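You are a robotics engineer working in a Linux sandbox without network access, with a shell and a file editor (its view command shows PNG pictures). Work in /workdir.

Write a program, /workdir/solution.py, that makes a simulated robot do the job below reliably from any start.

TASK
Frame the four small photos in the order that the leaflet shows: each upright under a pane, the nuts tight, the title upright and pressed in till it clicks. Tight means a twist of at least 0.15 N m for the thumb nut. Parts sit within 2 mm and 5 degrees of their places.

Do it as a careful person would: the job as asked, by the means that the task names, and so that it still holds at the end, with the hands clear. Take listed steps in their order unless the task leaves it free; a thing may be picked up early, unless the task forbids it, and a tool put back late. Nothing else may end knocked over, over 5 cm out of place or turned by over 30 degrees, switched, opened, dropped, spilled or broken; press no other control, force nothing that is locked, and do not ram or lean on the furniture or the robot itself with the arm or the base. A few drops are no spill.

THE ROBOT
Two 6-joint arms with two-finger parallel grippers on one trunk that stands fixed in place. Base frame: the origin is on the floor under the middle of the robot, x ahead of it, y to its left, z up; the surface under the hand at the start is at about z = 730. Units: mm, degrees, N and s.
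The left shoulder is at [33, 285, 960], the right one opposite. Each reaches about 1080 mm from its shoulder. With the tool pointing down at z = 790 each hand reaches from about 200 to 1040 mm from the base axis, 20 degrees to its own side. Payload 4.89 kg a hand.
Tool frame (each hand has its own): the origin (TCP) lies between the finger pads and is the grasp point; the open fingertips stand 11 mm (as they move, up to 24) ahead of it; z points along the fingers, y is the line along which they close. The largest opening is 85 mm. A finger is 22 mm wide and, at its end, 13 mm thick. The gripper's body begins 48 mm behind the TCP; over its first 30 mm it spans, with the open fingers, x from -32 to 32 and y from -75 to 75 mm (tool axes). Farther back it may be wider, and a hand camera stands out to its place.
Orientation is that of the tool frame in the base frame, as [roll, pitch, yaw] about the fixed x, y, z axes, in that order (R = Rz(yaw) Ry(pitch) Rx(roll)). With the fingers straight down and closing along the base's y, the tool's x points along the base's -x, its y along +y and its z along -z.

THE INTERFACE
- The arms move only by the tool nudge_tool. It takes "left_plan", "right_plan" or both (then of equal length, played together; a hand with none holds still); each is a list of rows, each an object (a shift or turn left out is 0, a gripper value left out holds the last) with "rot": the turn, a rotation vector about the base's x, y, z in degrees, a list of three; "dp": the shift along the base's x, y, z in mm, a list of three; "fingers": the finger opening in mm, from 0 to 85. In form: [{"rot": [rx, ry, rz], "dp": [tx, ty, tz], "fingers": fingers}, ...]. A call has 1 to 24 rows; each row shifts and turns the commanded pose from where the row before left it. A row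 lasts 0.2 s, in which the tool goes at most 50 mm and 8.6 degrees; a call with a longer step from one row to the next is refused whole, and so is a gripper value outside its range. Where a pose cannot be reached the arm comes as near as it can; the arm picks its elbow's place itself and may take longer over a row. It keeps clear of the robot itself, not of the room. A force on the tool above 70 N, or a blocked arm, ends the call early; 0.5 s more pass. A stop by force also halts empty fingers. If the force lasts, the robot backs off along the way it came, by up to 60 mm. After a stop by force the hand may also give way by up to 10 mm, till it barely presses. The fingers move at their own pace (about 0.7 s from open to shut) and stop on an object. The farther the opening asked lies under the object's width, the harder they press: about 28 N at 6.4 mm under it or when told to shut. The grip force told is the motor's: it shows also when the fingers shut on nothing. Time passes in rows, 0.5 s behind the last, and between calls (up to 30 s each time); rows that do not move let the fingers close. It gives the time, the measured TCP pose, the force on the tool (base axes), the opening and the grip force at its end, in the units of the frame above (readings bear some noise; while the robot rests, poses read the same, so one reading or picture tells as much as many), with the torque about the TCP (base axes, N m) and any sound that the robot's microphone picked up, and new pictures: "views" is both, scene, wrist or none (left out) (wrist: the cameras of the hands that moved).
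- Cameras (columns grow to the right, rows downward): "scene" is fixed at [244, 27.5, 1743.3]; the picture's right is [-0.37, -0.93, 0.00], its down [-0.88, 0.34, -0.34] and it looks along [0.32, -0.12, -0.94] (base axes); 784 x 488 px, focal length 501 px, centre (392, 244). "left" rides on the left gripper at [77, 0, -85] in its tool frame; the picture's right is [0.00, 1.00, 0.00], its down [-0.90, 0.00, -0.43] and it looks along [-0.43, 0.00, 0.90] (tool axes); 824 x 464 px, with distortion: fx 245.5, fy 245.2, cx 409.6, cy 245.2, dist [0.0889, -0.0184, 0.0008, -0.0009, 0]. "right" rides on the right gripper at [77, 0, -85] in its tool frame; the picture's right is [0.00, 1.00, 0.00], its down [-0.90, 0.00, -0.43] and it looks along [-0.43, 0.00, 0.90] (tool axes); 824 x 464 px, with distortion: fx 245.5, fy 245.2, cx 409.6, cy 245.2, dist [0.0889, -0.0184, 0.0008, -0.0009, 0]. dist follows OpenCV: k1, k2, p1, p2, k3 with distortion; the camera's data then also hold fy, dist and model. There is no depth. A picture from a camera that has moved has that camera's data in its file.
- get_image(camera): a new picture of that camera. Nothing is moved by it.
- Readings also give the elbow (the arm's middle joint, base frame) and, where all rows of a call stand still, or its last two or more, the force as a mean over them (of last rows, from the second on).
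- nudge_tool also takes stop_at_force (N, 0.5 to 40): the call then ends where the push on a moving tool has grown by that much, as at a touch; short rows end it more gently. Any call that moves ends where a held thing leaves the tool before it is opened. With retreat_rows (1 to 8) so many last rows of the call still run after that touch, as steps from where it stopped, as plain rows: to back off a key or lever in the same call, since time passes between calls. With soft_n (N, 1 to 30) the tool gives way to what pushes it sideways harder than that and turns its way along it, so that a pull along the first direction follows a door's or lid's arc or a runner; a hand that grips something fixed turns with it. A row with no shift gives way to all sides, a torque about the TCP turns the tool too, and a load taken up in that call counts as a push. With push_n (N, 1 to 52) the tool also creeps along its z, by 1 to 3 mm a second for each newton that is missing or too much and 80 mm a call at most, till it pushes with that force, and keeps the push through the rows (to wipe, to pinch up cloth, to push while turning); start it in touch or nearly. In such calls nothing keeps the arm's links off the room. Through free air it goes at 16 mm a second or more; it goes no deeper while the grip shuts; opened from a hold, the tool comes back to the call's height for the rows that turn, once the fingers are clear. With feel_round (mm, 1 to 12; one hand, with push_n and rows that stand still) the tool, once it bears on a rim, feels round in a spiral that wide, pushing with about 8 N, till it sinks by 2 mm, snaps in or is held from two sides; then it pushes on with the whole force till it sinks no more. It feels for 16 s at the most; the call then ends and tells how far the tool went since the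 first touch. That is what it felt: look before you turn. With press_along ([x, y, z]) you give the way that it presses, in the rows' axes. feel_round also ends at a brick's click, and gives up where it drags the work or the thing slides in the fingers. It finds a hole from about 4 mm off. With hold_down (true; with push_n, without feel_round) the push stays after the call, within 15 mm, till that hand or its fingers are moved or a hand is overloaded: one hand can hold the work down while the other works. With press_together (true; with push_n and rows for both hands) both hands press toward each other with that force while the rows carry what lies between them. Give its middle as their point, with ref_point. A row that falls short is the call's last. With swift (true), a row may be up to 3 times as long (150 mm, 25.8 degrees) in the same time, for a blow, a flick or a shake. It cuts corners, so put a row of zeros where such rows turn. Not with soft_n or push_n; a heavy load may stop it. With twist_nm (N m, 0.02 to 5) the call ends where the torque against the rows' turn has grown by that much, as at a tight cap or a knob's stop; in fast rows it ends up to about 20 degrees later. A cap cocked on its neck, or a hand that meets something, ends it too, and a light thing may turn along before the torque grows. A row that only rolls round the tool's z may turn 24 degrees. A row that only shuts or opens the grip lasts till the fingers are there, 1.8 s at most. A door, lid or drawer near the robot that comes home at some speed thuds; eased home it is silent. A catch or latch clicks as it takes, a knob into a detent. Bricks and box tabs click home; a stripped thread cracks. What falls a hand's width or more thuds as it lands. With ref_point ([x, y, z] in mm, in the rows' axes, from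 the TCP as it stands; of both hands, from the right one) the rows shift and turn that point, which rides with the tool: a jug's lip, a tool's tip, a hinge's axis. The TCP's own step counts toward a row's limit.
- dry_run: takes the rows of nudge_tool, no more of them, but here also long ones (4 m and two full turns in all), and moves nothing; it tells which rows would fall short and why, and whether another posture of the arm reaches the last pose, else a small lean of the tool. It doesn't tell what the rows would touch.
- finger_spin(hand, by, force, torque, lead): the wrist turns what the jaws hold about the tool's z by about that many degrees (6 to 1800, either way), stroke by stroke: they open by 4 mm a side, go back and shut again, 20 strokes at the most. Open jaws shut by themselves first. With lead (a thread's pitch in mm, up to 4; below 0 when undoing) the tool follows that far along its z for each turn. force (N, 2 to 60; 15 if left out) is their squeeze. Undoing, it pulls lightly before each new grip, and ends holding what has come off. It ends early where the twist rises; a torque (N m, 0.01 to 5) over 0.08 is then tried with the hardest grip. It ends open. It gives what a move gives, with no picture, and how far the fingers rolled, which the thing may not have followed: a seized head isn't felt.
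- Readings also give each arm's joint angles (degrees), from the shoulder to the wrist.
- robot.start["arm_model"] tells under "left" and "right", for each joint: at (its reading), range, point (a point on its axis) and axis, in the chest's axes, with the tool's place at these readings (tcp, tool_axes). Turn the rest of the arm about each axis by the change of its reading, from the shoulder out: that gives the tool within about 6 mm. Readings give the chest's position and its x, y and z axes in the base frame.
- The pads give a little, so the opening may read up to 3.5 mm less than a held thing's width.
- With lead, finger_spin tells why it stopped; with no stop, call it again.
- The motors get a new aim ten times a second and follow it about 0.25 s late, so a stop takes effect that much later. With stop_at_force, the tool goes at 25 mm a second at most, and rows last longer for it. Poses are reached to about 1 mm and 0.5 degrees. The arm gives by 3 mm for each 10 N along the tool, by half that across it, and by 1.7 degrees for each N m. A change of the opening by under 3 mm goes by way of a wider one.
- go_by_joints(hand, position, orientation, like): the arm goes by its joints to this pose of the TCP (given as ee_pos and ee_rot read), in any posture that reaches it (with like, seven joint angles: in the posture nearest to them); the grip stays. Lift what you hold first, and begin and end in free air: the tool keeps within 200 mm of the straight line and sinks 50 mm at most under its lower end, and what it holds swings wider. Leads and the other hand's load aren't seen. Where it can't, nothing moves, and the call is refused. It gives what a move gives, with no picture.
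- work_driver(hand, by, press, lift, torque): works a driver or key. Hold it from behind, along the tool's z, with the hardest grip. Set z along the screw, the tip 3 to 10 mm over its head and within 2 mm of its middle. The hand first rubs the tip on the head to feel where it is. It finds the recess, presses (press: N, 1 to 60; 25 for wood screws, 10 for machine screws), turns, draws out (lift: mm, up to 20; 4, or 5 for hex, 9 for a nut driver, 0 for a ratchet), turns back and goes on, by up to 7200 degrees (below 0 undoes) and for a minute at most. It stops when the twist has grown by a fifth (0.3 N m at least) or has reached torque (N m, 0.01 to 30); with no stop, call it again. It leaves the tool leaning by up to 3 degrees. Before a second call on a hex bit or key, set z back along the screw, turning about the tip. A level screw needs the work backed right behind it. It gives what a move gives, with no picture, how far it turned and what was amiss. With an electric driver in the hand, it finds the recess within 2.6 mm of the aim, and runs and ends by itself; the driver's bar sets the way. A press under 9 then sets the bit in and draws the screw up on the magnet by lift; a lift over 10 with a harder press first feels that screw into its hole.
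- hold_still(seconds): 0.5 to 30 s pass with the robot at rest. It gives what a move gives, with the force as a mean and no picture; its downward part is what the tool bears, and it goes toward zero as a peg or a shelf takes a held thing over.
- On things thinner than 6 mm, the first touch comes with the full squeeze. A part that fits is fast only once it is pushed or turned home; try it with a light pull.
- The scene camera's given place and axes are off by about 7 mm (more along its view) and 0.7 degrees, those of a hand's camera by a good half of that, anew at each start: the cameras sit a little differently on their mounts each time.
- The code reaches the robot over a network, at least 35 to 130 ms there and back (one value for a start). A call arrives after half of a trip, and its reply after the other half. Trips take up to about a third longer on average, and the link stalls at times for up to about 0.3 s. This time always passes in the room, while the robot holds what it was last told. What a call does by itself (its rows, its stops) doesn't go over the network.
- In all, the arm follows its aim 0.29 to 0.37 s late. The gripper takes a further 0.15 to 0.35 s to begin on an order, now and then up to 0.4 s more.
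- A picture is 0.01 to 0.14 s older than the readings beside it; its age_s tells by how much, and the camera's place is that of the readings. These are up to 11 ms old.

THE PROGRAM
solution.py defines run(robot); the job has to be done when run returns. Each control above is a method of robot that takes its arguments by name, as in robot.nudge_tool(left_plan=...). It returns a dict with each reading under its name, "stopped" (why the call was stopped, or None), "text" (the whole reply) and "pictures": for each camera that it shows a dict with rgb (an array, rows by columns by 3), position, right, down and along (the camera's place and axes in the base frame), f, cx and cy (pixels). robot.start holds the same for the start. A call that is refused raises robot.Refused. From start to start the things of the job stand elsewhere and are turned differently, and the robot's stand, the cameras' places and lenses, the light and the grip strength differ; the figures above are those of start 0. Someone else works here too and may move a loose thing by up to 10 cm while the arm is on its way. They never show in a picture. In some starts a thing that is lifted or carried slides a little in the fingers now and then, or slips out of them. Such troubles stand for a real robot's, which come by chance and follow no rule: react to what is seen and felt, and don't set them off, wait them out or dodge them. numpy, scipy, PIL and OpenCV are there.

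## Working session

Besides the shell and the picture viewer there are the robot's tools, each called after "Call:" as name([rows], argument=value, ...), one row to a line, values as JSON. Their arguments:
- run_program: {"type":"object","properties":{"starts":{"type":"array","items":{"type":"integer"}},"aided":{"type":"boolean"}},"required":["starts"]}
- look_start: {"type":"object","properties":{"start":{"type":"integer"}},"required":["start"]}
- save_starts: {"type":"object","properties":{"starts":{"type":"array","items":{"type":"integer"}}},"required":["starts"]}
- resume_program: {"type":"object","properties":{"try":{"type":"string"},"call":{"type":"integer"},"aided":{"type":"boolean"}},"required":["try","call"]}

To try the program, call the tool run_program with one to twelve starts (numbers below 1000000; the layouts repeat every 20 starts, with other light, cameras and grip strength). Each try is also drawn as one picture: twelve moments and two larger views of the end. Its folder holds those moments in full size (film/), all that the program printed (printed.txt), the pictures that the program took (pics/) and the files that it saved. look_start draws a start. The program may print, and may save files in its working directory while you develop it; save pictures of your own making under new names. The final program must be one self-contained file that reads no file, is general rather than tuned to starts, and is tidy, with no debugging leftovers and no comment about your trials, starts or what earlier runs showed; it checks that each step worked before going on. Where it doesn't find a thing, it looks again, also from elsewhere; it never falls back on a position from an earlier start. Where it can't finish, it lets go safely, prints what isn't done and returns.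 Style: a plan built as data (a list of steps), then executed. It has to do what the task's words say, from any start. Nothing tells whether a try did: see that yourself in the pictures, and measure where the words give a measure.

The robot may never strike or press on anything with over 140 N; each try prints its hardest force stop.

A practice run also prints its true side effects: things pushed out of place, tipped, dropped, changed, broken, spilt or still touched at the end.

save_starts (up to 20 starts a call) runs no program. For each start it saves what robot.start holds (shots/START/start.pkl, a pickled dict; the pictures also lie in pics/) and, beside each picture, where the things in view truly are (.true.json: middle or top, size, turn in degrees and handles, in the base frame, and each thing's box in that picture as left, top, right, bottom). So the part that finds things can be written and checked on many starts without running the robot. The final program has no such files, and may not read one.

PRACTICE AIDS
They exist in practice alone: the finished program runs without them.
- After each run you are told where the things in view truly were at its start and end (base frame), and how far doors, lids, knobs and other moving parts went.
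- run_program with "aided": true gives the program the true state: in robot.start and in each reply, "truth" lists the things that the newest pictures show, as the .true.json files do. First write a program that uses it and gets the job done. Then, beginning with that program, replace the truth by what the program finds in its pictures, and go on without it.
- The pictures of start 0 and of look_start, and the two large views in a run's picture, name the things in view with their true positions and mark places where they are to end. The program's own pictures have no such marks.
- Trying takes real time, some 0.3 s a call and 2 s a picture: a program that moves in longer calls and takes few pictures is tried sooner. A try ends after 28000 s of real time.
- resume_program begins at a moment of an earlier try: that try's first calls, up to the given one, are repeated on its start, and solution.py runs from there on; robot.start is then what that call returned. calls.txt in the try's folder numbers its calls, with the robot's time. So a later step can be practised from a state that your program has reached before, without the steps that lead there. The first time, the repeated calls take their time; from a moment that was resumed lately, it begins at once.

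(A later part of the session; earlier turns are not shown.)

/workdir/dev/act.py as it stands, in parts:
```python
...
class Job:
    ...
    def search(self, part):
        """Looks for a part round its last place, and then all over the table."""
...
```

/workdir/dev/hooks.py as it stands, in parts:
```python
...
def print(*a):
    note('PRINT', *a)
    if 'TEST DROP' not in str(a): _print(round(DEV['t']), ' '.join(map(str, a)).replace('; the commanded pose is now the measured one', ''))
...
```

Call:
run_program(starts=[239,231,232,234,235,245], aided=true)

```text
start 239: the program ran to its end; ended at 1024 s after 595 calls; force stops 0; side effects: none; picture: runs/030_start239/film.png
truly, at the start (base frame, mm): pocketed back board middle [841.0, -125.0, 757.0], turned -91.0 degrees; small poppy photo middle [765.0, 211.0, 751.0], turned -87.0 degrees; acrylic pane middle [643.0, -457.0, 751.0], turned -94.0 degrees; small beach photo middle [653.0, 118.0, 751.0], turned -90.0 degrees; acrylic pane middle [645.0, -362.0, 751.0], turned -92.0 degrees; small autumn photo middle [763.0, 116.0, 751.0], turned -93.0 degrees; acrylic pane middle [753.0, -459.0, 751.0], turned -90.0 degrees; small snow photo middle [655.0, 213.0, 751.0], turned -96.0 degrees; acrylic pane middle [755.0, -364.0, 751.0], turned -88.0 degrees; four-window front middle [664.0, -122.0, 754.0], turned -91.0 degrees; thumb nut middle [916.0, 109.0, 744.0], turned 73.0 degrees; thumb nut middle [916.0, 184.0, 744.0], turned 81.0 degrees; thumb nut middle [758.0, 267.0, 744.0], turned 130.0 degrees; thumb nut middle [872.0, 126.0, 744.0], turned 101.0 degrees; title plate middle [916.0, -453.0, 745.0], turned 79.0 degrees; seasons frame parts board middle [759.0, -124.0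, 739.0], turned -91.0 degrees
truly, at the end (base frame, mm): pocketed back board middle [845.0, -126.0, 757.0], turned -83.0 degrees; small poppy photo middle [838.0, -17.0, 751.0], turned -83.0 degrees; acrylic pane middle [865.0, -232.0, 755.0], turned -83.0 degrees; small beach photo middle [847.0, -89.0, 751.0], turned -83.0 degrees; acrylic pane middle [847.0, -89.0, 755.0], turned -83.0 degrees; small autumn photo middle [856.0, -160.0, 751.0], turned -83.0 degrees; acrylic pane middle [856.0, -160.0, 755.0], turned -82.0 degrees; small snow photo middle [865.0, -232.0, 751.0], turned -83.0 degrees; acrylic pane middle [838.0, -18.0, 755.0], turned -83.0 degrees; four-window front middle [844.0, -125.0, 762.0], turned -83.0 degrees; thumb nut middle [916.0, 109.0, 744.0], turned 73.0 degrees; thumb nut middle [917.0, 184.0, 744.0], turned 81.0 degrees; thumb nut middle [758.0, 267.0, 744.0], turned 130.0 degrees; thumb nut middle [873.0, 126.0, 744.0], turned 101.0 degrees; title plate middle [917.0, -453.0, 745.0], turned 79.0 degrees
234 summer photo: stopped in row 9 (right hand): the held thing left the tool
335 winter photo: the winter photo is not seen in its place
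468 pane 2: stopped in row 9 (right hand): the held thing left the tool
670 pane 3: the pane 3 is not in the fingers
907 front: stopped in row 6 (right hand): the held thing left the tool
934 front: stopped in row 4 (right hand): the held thing left the tool
1024 end; drops 4 feels 5 cpu 122 pics 132

start 231: the program ran to its end; ended at 1422 s after 728 calls; force stops 0; side effects: none; picture: runs/030_start231/film.png
truly, at the start (base frame, mm): pocketed back board middle [802.0, 7.0, 757.0], turned -89.0 degrees; small poppy photo middle [715.0, 341.0, 751.0], turned -85.0 degrees; acrylic pane middle [614.0, -331.0, 751.0], turned -92.0 degrees; small beach photo middle [607.0, 244.0, 751.0], turned -88.0 degrees; acrylic pane middle [613.0, -236.0, 751.0], turned -90.0 degrees; small autumn photo middle [717.0, 246.0, 751.0], turned -91.0 degrees; acrylic pane middle [724.0, -329.0, 751.0], turned -88.0 degrees; small snow photo middle [605.0, 339.0, 751.0], turned -94.0 degrees; acrylic pane middle [723.0, -234.0, 751.0], turned -86.0 degrees; four-window front middle [625.0, 4.0, 754.0], turned -89.0 degrees; thumb nut middle [806.0, 217.0, 744.0], turned -60.0 degrees; thumb nut middle [873.0, 308.0, 744.0], turned 52.0 degrees; thumb nut middle [543.0, 270.0, 744.0], turned -89.0 degrees; thumb nut middle [868.0, 244.0, 744.0], turned -162.0 degrees; title plate middle [871.0, -293.0, 745.0], turned -74.0 degrees; seasons frame parts board middle [720.0, 6.0, 739.0], turned -89.0 degrees
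truly, at the end (base frame, mm): pocketed back board middle [803.0, 2.0, 757.0], turned -89.0 degrees; small poppy photo middle [809.0, 110.0, 751.0], turned -89.0 degrees; acrylic pane middle [810.0, 38.0, 755.0], turned -89.0 degrees; small beach photo middle [810.0, 38.0, 751.0], turned -89.0 degrees; acrylic pane middle [809.0, 110.0, 755.0], turned -89.0 degrees; small autumn photo middle [811.0, -34.0, 751.0], turned -89.0 degrees; acrylic pane middle [811.0, -34.0, 755.0], turned -89.0 degrees; small snow photo middle [811.0, -106.0, 751.0], turned -89.0 degrees; acrylic pane middle [811.0, -106.0, 755.0], turned -89.0 degrees; four-window front middle [622.0, 77.0, 754.0], turned -88.0 degrees; thumb nut middle [806.0, 217.0, 744.0], turned -60.0 degrees; thumb nut middle [873.0, 308.0, 744.0], turned 52.0 degrees; thumb nut middle [543.0, 271.0, 744.0], turned -89.0 degrees; thumb nut middle [868.0, 244.0, 744.0], turned -162.0 degrees; title plate middle [871.0, -293.0, 745.0], turned -74.0 degrees
764 front: the front does not go in
825 front: the front does not go in
892 front: the front does not go in
954 front: the front does not go in
1021 front: the front does not go in
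1085 front: the front does not go in
1150 front: the front does not go in
1216 front: the front does not go in
1278 front: the front does not go in
1341 front: the front does not go in
1404 front: the front does not go in
1404 Not done: front, nut 1, nut 2, nut 3, nut 4, title
1422 end; drops 3 feels 14 cpu 97 pics 160

start 232: the program ran to its end; ended at 2049 s after 1016 calls; force stops 2, the hardest at 70 N; side effects: none; picture: runs/030_start232/film.png
truly, at the start (base frame, mm): pocketed back board middle [705.0, -15.0, 757.0], turned -90.0 degrees; small poppy photo middle [622.0, 320.0, 751.0], turned -86.0 degrees; acrylic pane middle [514.0, -350.0, 751.0], turned -93.0 degrees; small beach photo middle [512.0, 225.0, 751.0], turned -89.0 degrees; acrylic pane middle [514.0, -255.0, 751.0], turned -91.0 degrees; small autumn photo middle [622.0, 225.0, 751.0], turned -92.0 degrees; acrylic pane middle [624.0, -350.0, 751.0], turned -89.0 degrees; small snow photo middle [512.0, 320.0, 751.0], turned -95.0 degrees; acrylic pane middle [624.0, -255.0, 751.0], turned -87.0 degrees; four-window front middle [528.0, -15.0, 754.0], turned -90.0 degrees; thumb nut middle [754.0, 341.0, 744.0], turned 65.0 degrees; thumb nut middle [805.0, -69.0, 740.0], turned -173.0 degrees; thumb nut middle [606.0, 392.0, 740.0], turned -170.0 degrees; thumb nut middle [436.0, 332.0, 741.0], turned 86.0 degrees; title plate middle [785.0, -298.0, 745.0], turned -61.0 degrees; seasons frame parts board middle [623.0, -15.0, 739.0], turned -90.0 degrees
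truly, at the end (base frame, mm): pocketed back board middle [717.0, -10.0, 757.0], turned -92.0 degrees; small poppy photo middle [728.0, 98.0, 751.0], turned -92.0 degrees; acrylic pane middle [726.0, 26.0, 755.0], turned -92.0 degrees; small beach photo middle [725.0, 26.0, 751.0], turned -92.0 degrees; acrylic pane middle [720.0, -118.0, 755.0], turned -92.0 degrees; small autumn photo middle [723.0, -47.0, 751.0], turned -92.0 degrees; acrylic pane middle [723.0, -47.0, 755.0], turned -93.0 degrees; small snow photo middle [720.0, -118.0, 751.0], turned -92.0 degrees; acrylic pane middle [728.0, 97.0, 755.0], turned -92.0 degrees; four-window front middle [717.0, -10.0, 762.0], turned -92.0 degrees; thumb nut middle [754.0, 342.0, 744.0], turned 65.0 degrees; thumb nut middle [806.0, -69.0, 740.0], turned -171.0 degrees; thumb nut middle [607.0, 394.0, 739.0], turned -170.0 degrees; thumb nut middle [436.0, 332.0, 741.0], turned 86.0 degrees; title plate middle [785.0, -298.0, 745.0], turned -61.0 degrees; round foot middle [720.0, -495.0, 739.0], turned -90.0 degrees
688 drew out pane 2 [720.8  51.6 753. ] y178.6 t10.4
688 pane 2: the pane 2 was hemmed in and had to be slid aside
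839 drew out pane 2 [707.   37.5 748.6] y91.9 t30.6
839 pane 2: the pane 2 was hemmed in and had to be slid aside
908 pane 2: the pane 2 is not in the fingers
970 pane 2: the pane 2 is not in the fingers
1230 drew out pane 3 [699.6 -50.3 744.4] y83.5 t30.1
1230 pane 3: the pane 3 was hemmed in and had to be slid aside
1557 pane 4: the fingers met something beside the pane 4
1627 pane 4: the fingers met something beside the pane 4
1792 pane 4: the pane 4 is not in the fingers
1845 pane 4: the pane 4 is not in the fingers
1890 pane 4: the pane 4 is not in the fingers
1937 pane 4: stopped in row 3 (right hand): the held thing left the tool
2049 end; drops 4 feels 11 cpu 605 pics 201

start 234: the program ran to its end; ended at 1413 s after 714 calls; force stops 0; side effects: none; picture: runs/030_start234/film.png
truly, at the start (base frame, mm): pocketed back board middle [704.0, -19.0, 757.0], turned -91.0 degrees; small poppy photo middle [627.0, 318.0, 751.0], turned -87.0 degrees; acrylic pane middle [507.0, -351.0, 751.0], turned -94.0 degrees; small beach photo middle [515.0, 224.0, 751.0], turned -90.0 degrees; acrylic pane middle [508.0, -256.0, 751.0], turned -92.0 degrees; small autumn photo middle [625.0, 223.0, 751.0], turned -93.0 degrees; acrylic pane middle [617.0, -352.0, 751.0], turned -90.0 degrees; small snow photo middle [517.0, 319.0, 751.0], turned -96.0 degrees; acrylic pane middle [618.0, -257.0, 751.0], turned -88.0 degrees; four-window front middle [527.0, -16.0, 754.0], turned -91.0 degrees; thumb nut middle [446.0, 289.0, 740.0], turned -169.0 degrees; thumb nut middle [794.0, 176.0, 744.0], turned 13.0 degrees; thumb nut middle [485.0, 384.0, 744.0], turned 178.0 degrees; thumb nut middle [791.0, 241.0, 744.0], turned -20.0 degrees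; title plate middle [723.0, -397.0, 745.0], turned 139.0 degrees; round foot middle [720.0, -495.0, 739.0], turned -90.0 degrees
truly, at the end (base frame, mm): pocketed back board middle [699.0, 10.0, 757.0], turned -89.0 degrees; small poppy photo middle [704.0, 118.0, 751.0], turned -89.0 degrees; acrylic pane middle [705.0, 46.0, 755.0], turned -89.0 degrees; small beach photo middle [705.0, 47.0, 751.0], turned -89.0 degrees; acrylic pane middle [708.0, -98.0, 755.0], turned -89.0 degrees; small autumn photo middle [707.0, -26.0, 751.0], turned -89.0 degrees; acrylic pane middle [706.0, -25.0, 755.0], turned -89.0 degrees; small snow photo middle [708.0, -98.0, 751.0], turned -89.0 degrees; acrylic pane middle [704.0, 118.0, 755.0], turned -89.0 degrees; four-window front middle [699.0, 10.0, 762.0], turned -89.0 degrees; thumb nut middle [445.0, 289.0, 740.0], turned -168.0 degrees; thumb nut middle [794.0, 176.0, 744.0], turned 13.0 degrees; thumb nut middle [485.0, 384.0, 744.0], turned 178.0 degrees; thumb nut middle [791.0, 241.0, 744.0], turned -20.0 degrees; title plate middle [723.0, -397.0, 745.0], turned 139.0 degrees; round foot middle [720.0, -495.0, 739.0], turned -90.0 degrees
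769 drew out pane 3 [704.6 -17.8 754.8] y1.6 t10.7
769 pane 3: the pane 3 was hemmed in and had to be slid aside
873 pane 3: the fingers met something beside the pane 3
1005 pane 3: the pane 3 could not be taken up
1108 drew out pane 3 [689.7 -84.5 755.9] y89.4 t11.9
1108 pane 3: the pane 3 was hemmed in and had to be slid aside
1413 end; drops 4 feels 4 cpu 365 pics 152

start 235: the program ran to its end; ended at 1439 s after 753 calls; force stops 0; side effects: none; picture: runs/030_start235/film.png
truly, at the start (base frame, mm): pocketed back board middle [807.0, -50.0, 757.0], turned -90.0 degrees; small poppy photo middle [725.0, 285.0, 751.0], turned -86.0 degrees; acrylic pane middle [615.0, -385.0, 751.0], turned -93.0 degrees; small beach photo middle [615.0, 190.0, 751.0], turned -89.0 degrees; acrylic pane middle [615.0, -290.0, 751.0], turned -91.0 degrees; small autumn photo middle [725.0, 190.0, 751.0], turned -92.0 degrees; acrylic pane middle [725.0, -385.0, 751.0], turned -89.0 degrees; small snow photo middle [615.0, 285.0, 751.0], turned -95.0 degrees; acrylic pane middle [725.0, -290.0, 751.0], turned -87.0 degrees; four-window front middle [630.0, -50.0, 754.0], turned -90.0 degrees; thumb nut middle [789.0, 261.0, 744.0], turned 174.0 degrees; thumb nut middle [545.0, 183.0, 741.0], turned -96.0 degrees; thumb nut middle [866.0, 214.0, 744.0], turned -140.0 degrees; thumb nut middle [585.0, 358.0, 740.0], turned -132.0 degrees; title plate middle [596.0, -445.0, 745.0], turned 167.0 degrees; seasons frame parts board middle [725.0, -50.0, 739.0], turned -90.0 degrees
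truly, at the end (base frame, mm): pocketed back board middle [810.0, -47.0, 757.0], turned -88.0 degrees; small poppy photo middle [814.0, 61.0, 751.0], turned -88.0 degrees; acrylic pane middle [817.0, -11.0, 755.0], turned -88.0 degrees; small beach photo middle [817.0, -11.0, 751.0], turned -88.0 degrees; acrylic pane middle [818.0, -82.0, 755.0], turned -88.0 degrees; small autumn photo middle [818.0, -83.0, 751.0], turned -88.0 degrees; acrylic pane middle [820.0, -154.0, 755.0], turned -88.0 degrees; small snow photo middle [821.0, -154.0, 751.0], turned -88.0 degrees; acrylic pane middle [814.0, 61.0, 755.0], turned -88.0 degrees; four-window front middle [811.0, -48.0, 762.0], turned -88.0 degrees; thumb nut middle [789.0, 261.0, 744.0], turned 174.0 degrees; thumb nut middle [545.0, 183.0, 741.0], turned -98.0 degrees; thumb nut middle [866.0, 214.0, 744.0], turned -140.0 degrees; thumb nut middle [586.0, 359.0, 739.0], turned -130.0 degrees; title plate middle [596.0, -445.0, 745.0], turned 167.0 degrees
137 spring photo: the spring photo does not lie flat in its pocket
221 spring photo: the spring photo does not lie flat in its pocket
822 pane 3: the fingers met something beside the pane 3
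946 pane 3: the pane 3 could not be taken up
1145 drew out pane 3 [841.6 -53.7 755.1] y93.8 t8.5
1145 pane 3: the pane 3 was hemmed in and had to be slid aside
1439 end; drops 4 feels 6 cpu 437 pics 168

start 245: the program ran to its end; ended at 912 s after 485 calls; force stops 0; side effects: none; picture: runs/030_start245/film.png
truly, at the start (base frame, mm): pocketed back board middle [893.0, -94.0, 757.0], turned 90.0 degrees; small poppy photo middle [775.0, 335.0, 751.0], turned -86.0 degrees; acrylic pane middle [665.0, -335.0, 751.0], turned -93.0 degrees; small beach photo middle [665.0, 240.0, 751.0], turned -89.0 degrees; acrylic pane middle [665.0, -240.0, 751.0], turned -91.0 degrees; small autumn photo middle [775.0, 240.0, 751.0], turned -92.0 degrees; acrylic pane middle [775.0, -335.0, 751.0], turned -89.0 degrees; small snow photo middle [665.0, 335.0, 751.0], turned -95.0 degrees; acrylic pane middle [775.0, -240.0, 751.0], turned -87.0 degrees; four-window front middle [680.0, 0.0, 754.0], turned -90.0 degrees; thumb nut middle [875.0, 410.0, 739.0], turned -7.0 degrees; thumb nut middle [846.0, 97.0, 744.0], turned 138.0 degrees; thumb nut middle [921.0, 408.0, 740.0], turned -3.0 degrees; thumb nut middle [975.0, 250.0, 735.0], turned 162.0 degrees; title plate middle [913.0, -359.0, 745.0], turned 153.0 degrees
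truly, at the end (base frame, mm): pocketed back board middle [862.0, -108.0, 757.0], turned 106.0 degrees; small poppy photo middle [884.0, -214.0, 751.0], turned 105.0 degrees; acrylic pane middle [826.0, -6.0, 755.0], turned -75.0 degrees; small beach photo middle [865.0, -144.0, 751.0], turned 106.0 degrees; acrylic pane middle [845.0, -75.0, 755.0], turned -74.0 degrees; small autumn photo middle [845.0, -75.0, 751.0], turned 105.0 degrees; acrylic pane middle [865.0, -144.0, 755.0], turned -74.0 degrees; small snow photo middle [826.0, -6.0, 751.0], turned 106.0 degrees; acrylic pane middle [884.0, -214.0, 755.0], turned -74.0 degrees; four-window front middle [862.0, -107.0, 762.0], turned 105.0 degrees; thumb nut middle [875.0, 410.0, 739.0], turned -8.0 degrees; thumb nut middle [846.0, 97.0, 744.0], turned 138.0 degrees; thumb nut middle [921.0, 408.0, 740.0], turned -3.0 degrees; thumb nut middle [975.0, 250.0, 735.0], turned 162.0 degrees; title plate middle [913.0, -359.0, 745.0], turned 153.0 degrees
912 end; drops 5 feels 4 cpu 91 pics 90
```

```bash
cd /workdir/runs; d=030_start231; awk '$1>=640 && $1<=830' $d/notes.txt | grep -E "STEP|PRINT|felt|search|fit |  inspect |took|seat|feel_round|is_home|fetched|set down" | grep -v "fit inspect back" | cut -c1-170 | tail -42; echo; d=030_start235;  awk '$1>=110 && $1<=230' $d/notes.txt | grep -E "PRINT|fit .* photo|is_home|feel_round|seat" | cut -c1-170 | head -24
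```

```text
 689.1     fit inspect front [800.5 -70.8 781. ] y-1.3 t0.7 moved [0.  0.1 0.2] agree 0.73 sight 0.97 err [ -1.5 -72.8  -0. ] yaw -0.3 truetilt 0
 689.1     fit inspect front [800.5 -70.8 781. ] y-1.3 t0.7 moved [0.  0.1 8.2] agree 0.73 sight 0.97 err [ -1.5 -72.8  -0. ] yaw -0.3 truetilt 0
 689.1     fit inspect front [800.5 -70.8 781. ] y-1.3 t0.7 moved [ 0.   0.1 -7.8] agree 0.73 sight 0.97 err [ -1.5 -72.8  -0. ] yaw -0.3 truetilt 0
 689.1     fit grounded front [800.6 -71.  780.8] y-1.2 t0.0 moved [ 0.  -0.2  0. ] agree 0.69 sight 0.97 err [ -1.4 -73.   -0.2] yaw -0.2 truetilt 0
 689.1   inspect front right True [800.6 -71.  780.8] y-1.2 t0.0
 698.0   took front right held [  0.8   0.  -19.6] y0.0 t0.2 direct True cost 18.51
 710.0   set down [624.8   4.5 753.8] y0.8 t0.0
 721.2     fit grounded back [802.8   1.3 747.8] y0.6 t0.0 moved [-0.1 -0.2 -0. ] agree 0.73 sight 0.99 err [-0.2  0.3  0.3] yaw -0.4 truetilt 0
 721.2   inspect back left True [802.8   1.3 747.8] y0.6 t0.0
 725.5     fit inspect front [624.4   3.9 754.2] y0.5 t0.7 moved [-0.3 -0.6  0.4] agree 0.72 sight 0.98 err [  0.4 -72.1   0.2] yaw -0.5 truetilt 0
 725.5     fit inspect front [624.4   3.9 754.2] y0.5 t0.7 moved [-0.3 -0.6  8.4] agree 0.72 sight 0.98 err [  0.4 -72.1   0.2] yaw -0.5 truetilt 0
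 725.5     fit inspect front [624.4   3.9 754.2] y0.5 t0.7 moved [-0.3 -0.6 -7.6] agree 0.72 sight 0.98 err [  0.4 -72.1   0.2] yaw -0.5 truetilt 0
 725.5     fit grounded front [624.5   3.6 754.2] y0.6 t0.0 moved [ 0.  -0.3  0. ] agree 0.68 sight 0.98 err [  0.5 -72.4   0.2] yaw -0.4 truetilt 0
 725.5   inspect front left True [624.5   3.6 754.2] y0.6 t0.0
 734.5   took front left held [ -0.4   0.  -20.3] y0.0 t0.4 direct True cost 18.48
 739.4     fit check_seat front [802.    1.2 788.9] y0.5 t0.6 moved [-0.3 -0.5 -0.2] agree 0.69 sight 0.55 err [ -0.  -72.8  -0.1] yaw -0.5 truetilt 0
 739.4     fit check_seat front [801.8   0.8 789.2] y0.7 t0.4 moved [-0.4 -0.9 -0. ] agree 0.6 sight 0.56 err [ -0.2 -73.2   0.2] yaw -0.3 truetilt 0
 739.4   seat True [ -0.8  -0.9 -20.3] y-0.2 t0.4
 739.4   fetched; home hand [803.8   2.2 782. ] y0.9 t0.4
 764.1       . 399 l nudge_ 3 [0 0 0] [] {'push_n': 9, 'feel_round': 3} -> [803.8  -0.7 785.9] [ 179.6   -0.5 -178.9] F [1.1 1.6 7.7] w 29.5   
 764.1 PRINT front: the front does not go in
 776.2   set down [624.8   4.5 753.8] y0.8 t0.0
 779.3     fit inspect front [624.6   4.2 754.1] y0.4 t0.7 moved [0.5 0.7 0.3] agree 0.72 sight 0.98 err [  0.6 -72.8   0.1] yaw 0.4 truetilt 0
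 779.3     fit inspect front [624.6   4.2 754.1] y0.4 t0.7 moved [0.5 0.7 8.3] agree 0.72 sight 0.98 err [  0.6 -72.8   0.1] yaw 0.4 truetilt 0
 779.3     fit inspect front [624.6   4.2 754.1] y0.4 t0.7 moved [ 0.5  0.7 -7.7] agree 0.72 sight 0.98 err [  0.6 -72.8   0.1] yaw 0.4 truetilt 0
 779.3     fit grounded front [624.6   4.  754.1] y0.5 t0.0 moved [ 0.  -0.2  0. ] agree 0.68 sight 0.98 err [  0.6 -73.    0.1] yaw 0.5 truetilt 0
 779.3   inspect front left True [624.6   4.  754.1] y0.5 t0.0
 779.3   is_home front False
 783.2     fit grounded back [802.6   1.2 747.8] y0.5 t0.0 moved [-0.1 -0.2 -0. ] agree 0.72 sight 0.99 err [-0.4  0.2  0.3] yaw -0.5 truetilt 0
 783.2   inspect back left True [802.6   1.2 747.8] y0.5 t0.0
 787.1     fit inspect front [624.7   4.2 754.2] y0.4 t0.7 moved [0.1 0.2 0. ] agree 0.72 sight 0.98 err [  0.7 -72.8   0.2] yaw 0.4 truetilt 0
 787.1     fit inspect front [624.7   4.2 754.2] y0.4 t0.7 moved [0.1 0.2 8. ] agree 0.72 sight 0.98 err [  0.7 -72.8   0.2] yaw 0.4 truetilt 0
 787.1     fit inspect front [624.7   4.2 754.2] y0.4 t0.7 moved [ 0.1  0.2 -8. ] agree 0.72 sight 0.98 err [  0.7 -72.8   0.2] yaw 0.4 truetilt 0
 787.1     fit grounded front [624.7   3.9 754.2] y0.5 t0.0 moved [ 0.  -0.3  0. ] agree 0.68 sight 0.98 err [  0.7 -73.1   0.2] yaw 0.5 truetilt 0
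 787.1   inspect front left True [624.7   3.9 754.2] y0.5 t0.0
 795.9   took front left held [  0.3   0.  -20.2] y0.0 t0.2 direct True cost 18.44
 800.8     fit check_seat front [801.8   1.  789.3] y0.1 t0.6 moved [-0.4 -0.6 -0.2] agree 0.71 sight 0.55 err [ -0.2 -73.    0.3] yaw 0.1 truetilt 0
 800.8     fit check_seat front [801.6   1.1 789.6] y0.0 t0.7 moved [-0.6 -0.4 -0. ] agree 0.68 sight 0.55 err [ -0.4 -72.9   0.6] yaw 0.0 truetilt 0
 800.8   seat True [ -0.3  -0.4 -20.3] y0.0 t0.2
 800.8   fetched; home hand [802.9   1.7 782. ] y0.5 t0.2
 825.2       . 430 l nudge_ 3 [0 0 0] [] {'push_n': 9, 'feel_round': 3} -> [803.8  -1.4 786. ] [ 179.3   -0.3 -178.9] F [ 2.3 -0.6  4.8] w 29.2   
 825.2 PRINT front: the front does not go in

 110.4     fit inspect photo [724.5 284.9 751.6] y4.0 t0.6 moved [ 2.6  2.7 -5.8] agree 0.97 sight 1.0 err [-0.5 -0.1  0.6] yaw -0.0 truetilt 0
 110.4     fit inspect photo [724.5 284.9 751.6] y4.0 t0.6 moved [2.6 2.7 2.2] agree 0.97 sight 1.0 err [-0.5 -0.1  0.6] yaw -0.0 truetilt 0
 110.4     fit inspect photo [724.5 284.9 751.6] y4.0 t0.6 moved [  2.6   2.7 -13.8] agree 0.97 sight 1.0 err [-0.5 -0.1  0.6] yaw -0.0 truetilt 0
 110.4     fit grounded photo [725.  284.8 750.7] y4.2 t0.0 moved [ 0.4 -0.1  0. ] agree 0.94 sight 1.0 err [-0.  -0.2 -0.3] yaw 0.2 truetilt 0
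 124.0     fit check_seat photo [814.1  53.9 794.6] y0.0 t0.6 moved [-0.8 -0.1  0.8] agree 1.0 sight 0.65 err [-0.9 -0.1  0.6] yaw 0.0 truetilt 0
 124.0     fit check_seat photo [814.5  53.8 793.8] y0.1 t0.1 moved [-0.4 -0.1  0. ] agree 0.86 sight 0.67 err [-0.5 -0.2 -0.2] yaw 0.1 truetilt 0
 124.0   seat True [  0.4   0.  -17.6] y0.0 t0.1
 133.9     fit confirm photo [813.5  57.9 750.7] y0.2 t0.0 moved [-0.6 -0.1  0. ] agree 0.69 sight 1.0 err [ 0.5 -0.1 -0.3] yaw 0.2 truetilt 0
 136.8     fit inspect photo [815.7  57.9 750.7] y-0.5 t4.6 moved [ 2.3 -0.2  0.2] agree 0.73 sight 0.98 err [ 2.7 -0.1 -0.3] yaw -0.5 truetilt 0
 136.8     fit inspect photo [815.5  57.9 750.7] y-0.4 t4.1 moved [ 2.1 -0.2  8.1] agree 0.74 sight 0.98 err [ 2.5 -0.1 -0.3] yaw -0.4 truetilt 0
 136.8     fit inspect photo [815.5  57.9 750.7] y-0.4 t4.2 moved [ 2.1 -0.2 -7.8] agree 0.74 sight 0.98 err [ 2.5 -0.1 -0.3] yaw -0.4 truetilt 0
 136.8   is_home spring photo False
 136.8 PRINT spring photo: the spring photo does not lie flat in its pocket
 159.4     fit inspect photo [815.4  57.9 751.1] y-0.4 t5.0 moved [-0.1 -0.   0.4] agree 0.74 sight 1.0 err [ 2.4 -0.1  0.1] yaw -0.4 truetilt 0
 159.4     fit inspect photo [815.4  57.9 751.1] y-0.4 t5.0 moved [-0.1 -0.   8.4] agree 0.74 sight 1.0 err [ 2.4 -0.1  0.1] yaw -0.4 truetilt 0
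 159.4     fit inspect photo [815.4  57.9 751.2] y-0.4 t5.1 moved [-0.1 -0.  -7.5] agree 0.74 sight 1.0 err [ 2.4 -0.1  0.2] yaw -0.4 truetilt 0
 159.4   is_home spring photo False
 165.8     fit inspect photo [815.4  58.  750.9] y-0.5 t4.8 moved [ 0.   0.1 -0.2] agree 0.72 sight 1.0 err [ 2.4  0.  -0.1] yaw -0.5 truetilt 0
 165.8     fit inspect photo [815.4  58.  750.9] y-0.5 t4.8 moved [0.  0.1 7.8] agree 0.72 sight 1.0 err [ 2.4  0.  -0.1] yaw -0.5 truetilt 0
 165.8     fit inspect photo [815.4  58.  750.9] y-0.5 t4.8 moved [ 0.   0.1 -8.2] agree 0.72 sight 1.0 err [ 2.4  0.  -0.1] yaw -0.5 truetilt 0
 181.5     fit check_seat photo [811.9  58.2 793.2] y0.3 t4.9 moved [-2.2 -0.1  0. ] agree 0.99 sight 0.69 err [-1.1 -0.8  0.2] yaw 0.3 truetilt 5
 181.5   seat False [ -2.9  -0.1 -16.2] y0.3 t4.8
 194.8     fit inspect photo [638.6  21.7 761.2] y-0.1 t1.7 moved [0.3 0.4 0.6] agree 0.73 sight 1.0 err [ 0.6 -0.3  0.2] yaw -0.1 truetilt 0
 194.8     fit inspect photo [638.6  21.7 761.2] y-0.1 t1.7 moved [0.3 0.4 8.6] agree 0.73 sight 1.0 err [ 0.6 -0.3  0.2] yaw -0.1 truetilt 0
```

```bash
cd /workdir/runs; d=030_start232; grep -n "70 N\|force on\|blocked" $d/notes.txt | cut -c1-260; awk '{print}' $d/notes.txt | grep -E "F \[" | python -c "
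import sys,re,numpy as np
for l in sys.stdin:
    F=np.array(re.search(r'F \[([^\]]*)\]',l)[1].split(),float)
    if np.linalg.norm(F)>16: print(l[:220].rstrip())
"
```

```text
641: 908.2       . 416 l nudge_ 1 [0 0 0] [40]  -> [727.6  98.  783.1] [-179.4    0.   177.2] F [-0.9  0.4  1.3] w 39.6 stopped in row 1 (left hand): the force on the tool passed its limit at 70 N (the readings are from after the stop); the commanded pose is n
1295:1792.0       . 867 l nudge_ 1 [0 0 0] [40]  -> [738.2 -84.3 781.4] [175.4  -1.  178.5] F [-0.6  0.   4.2] w 39.9 stopped in row 1 (left hand): the force on the tool passed its limit at 70 N (the readings are from after the stop); the commanded pose is now
```

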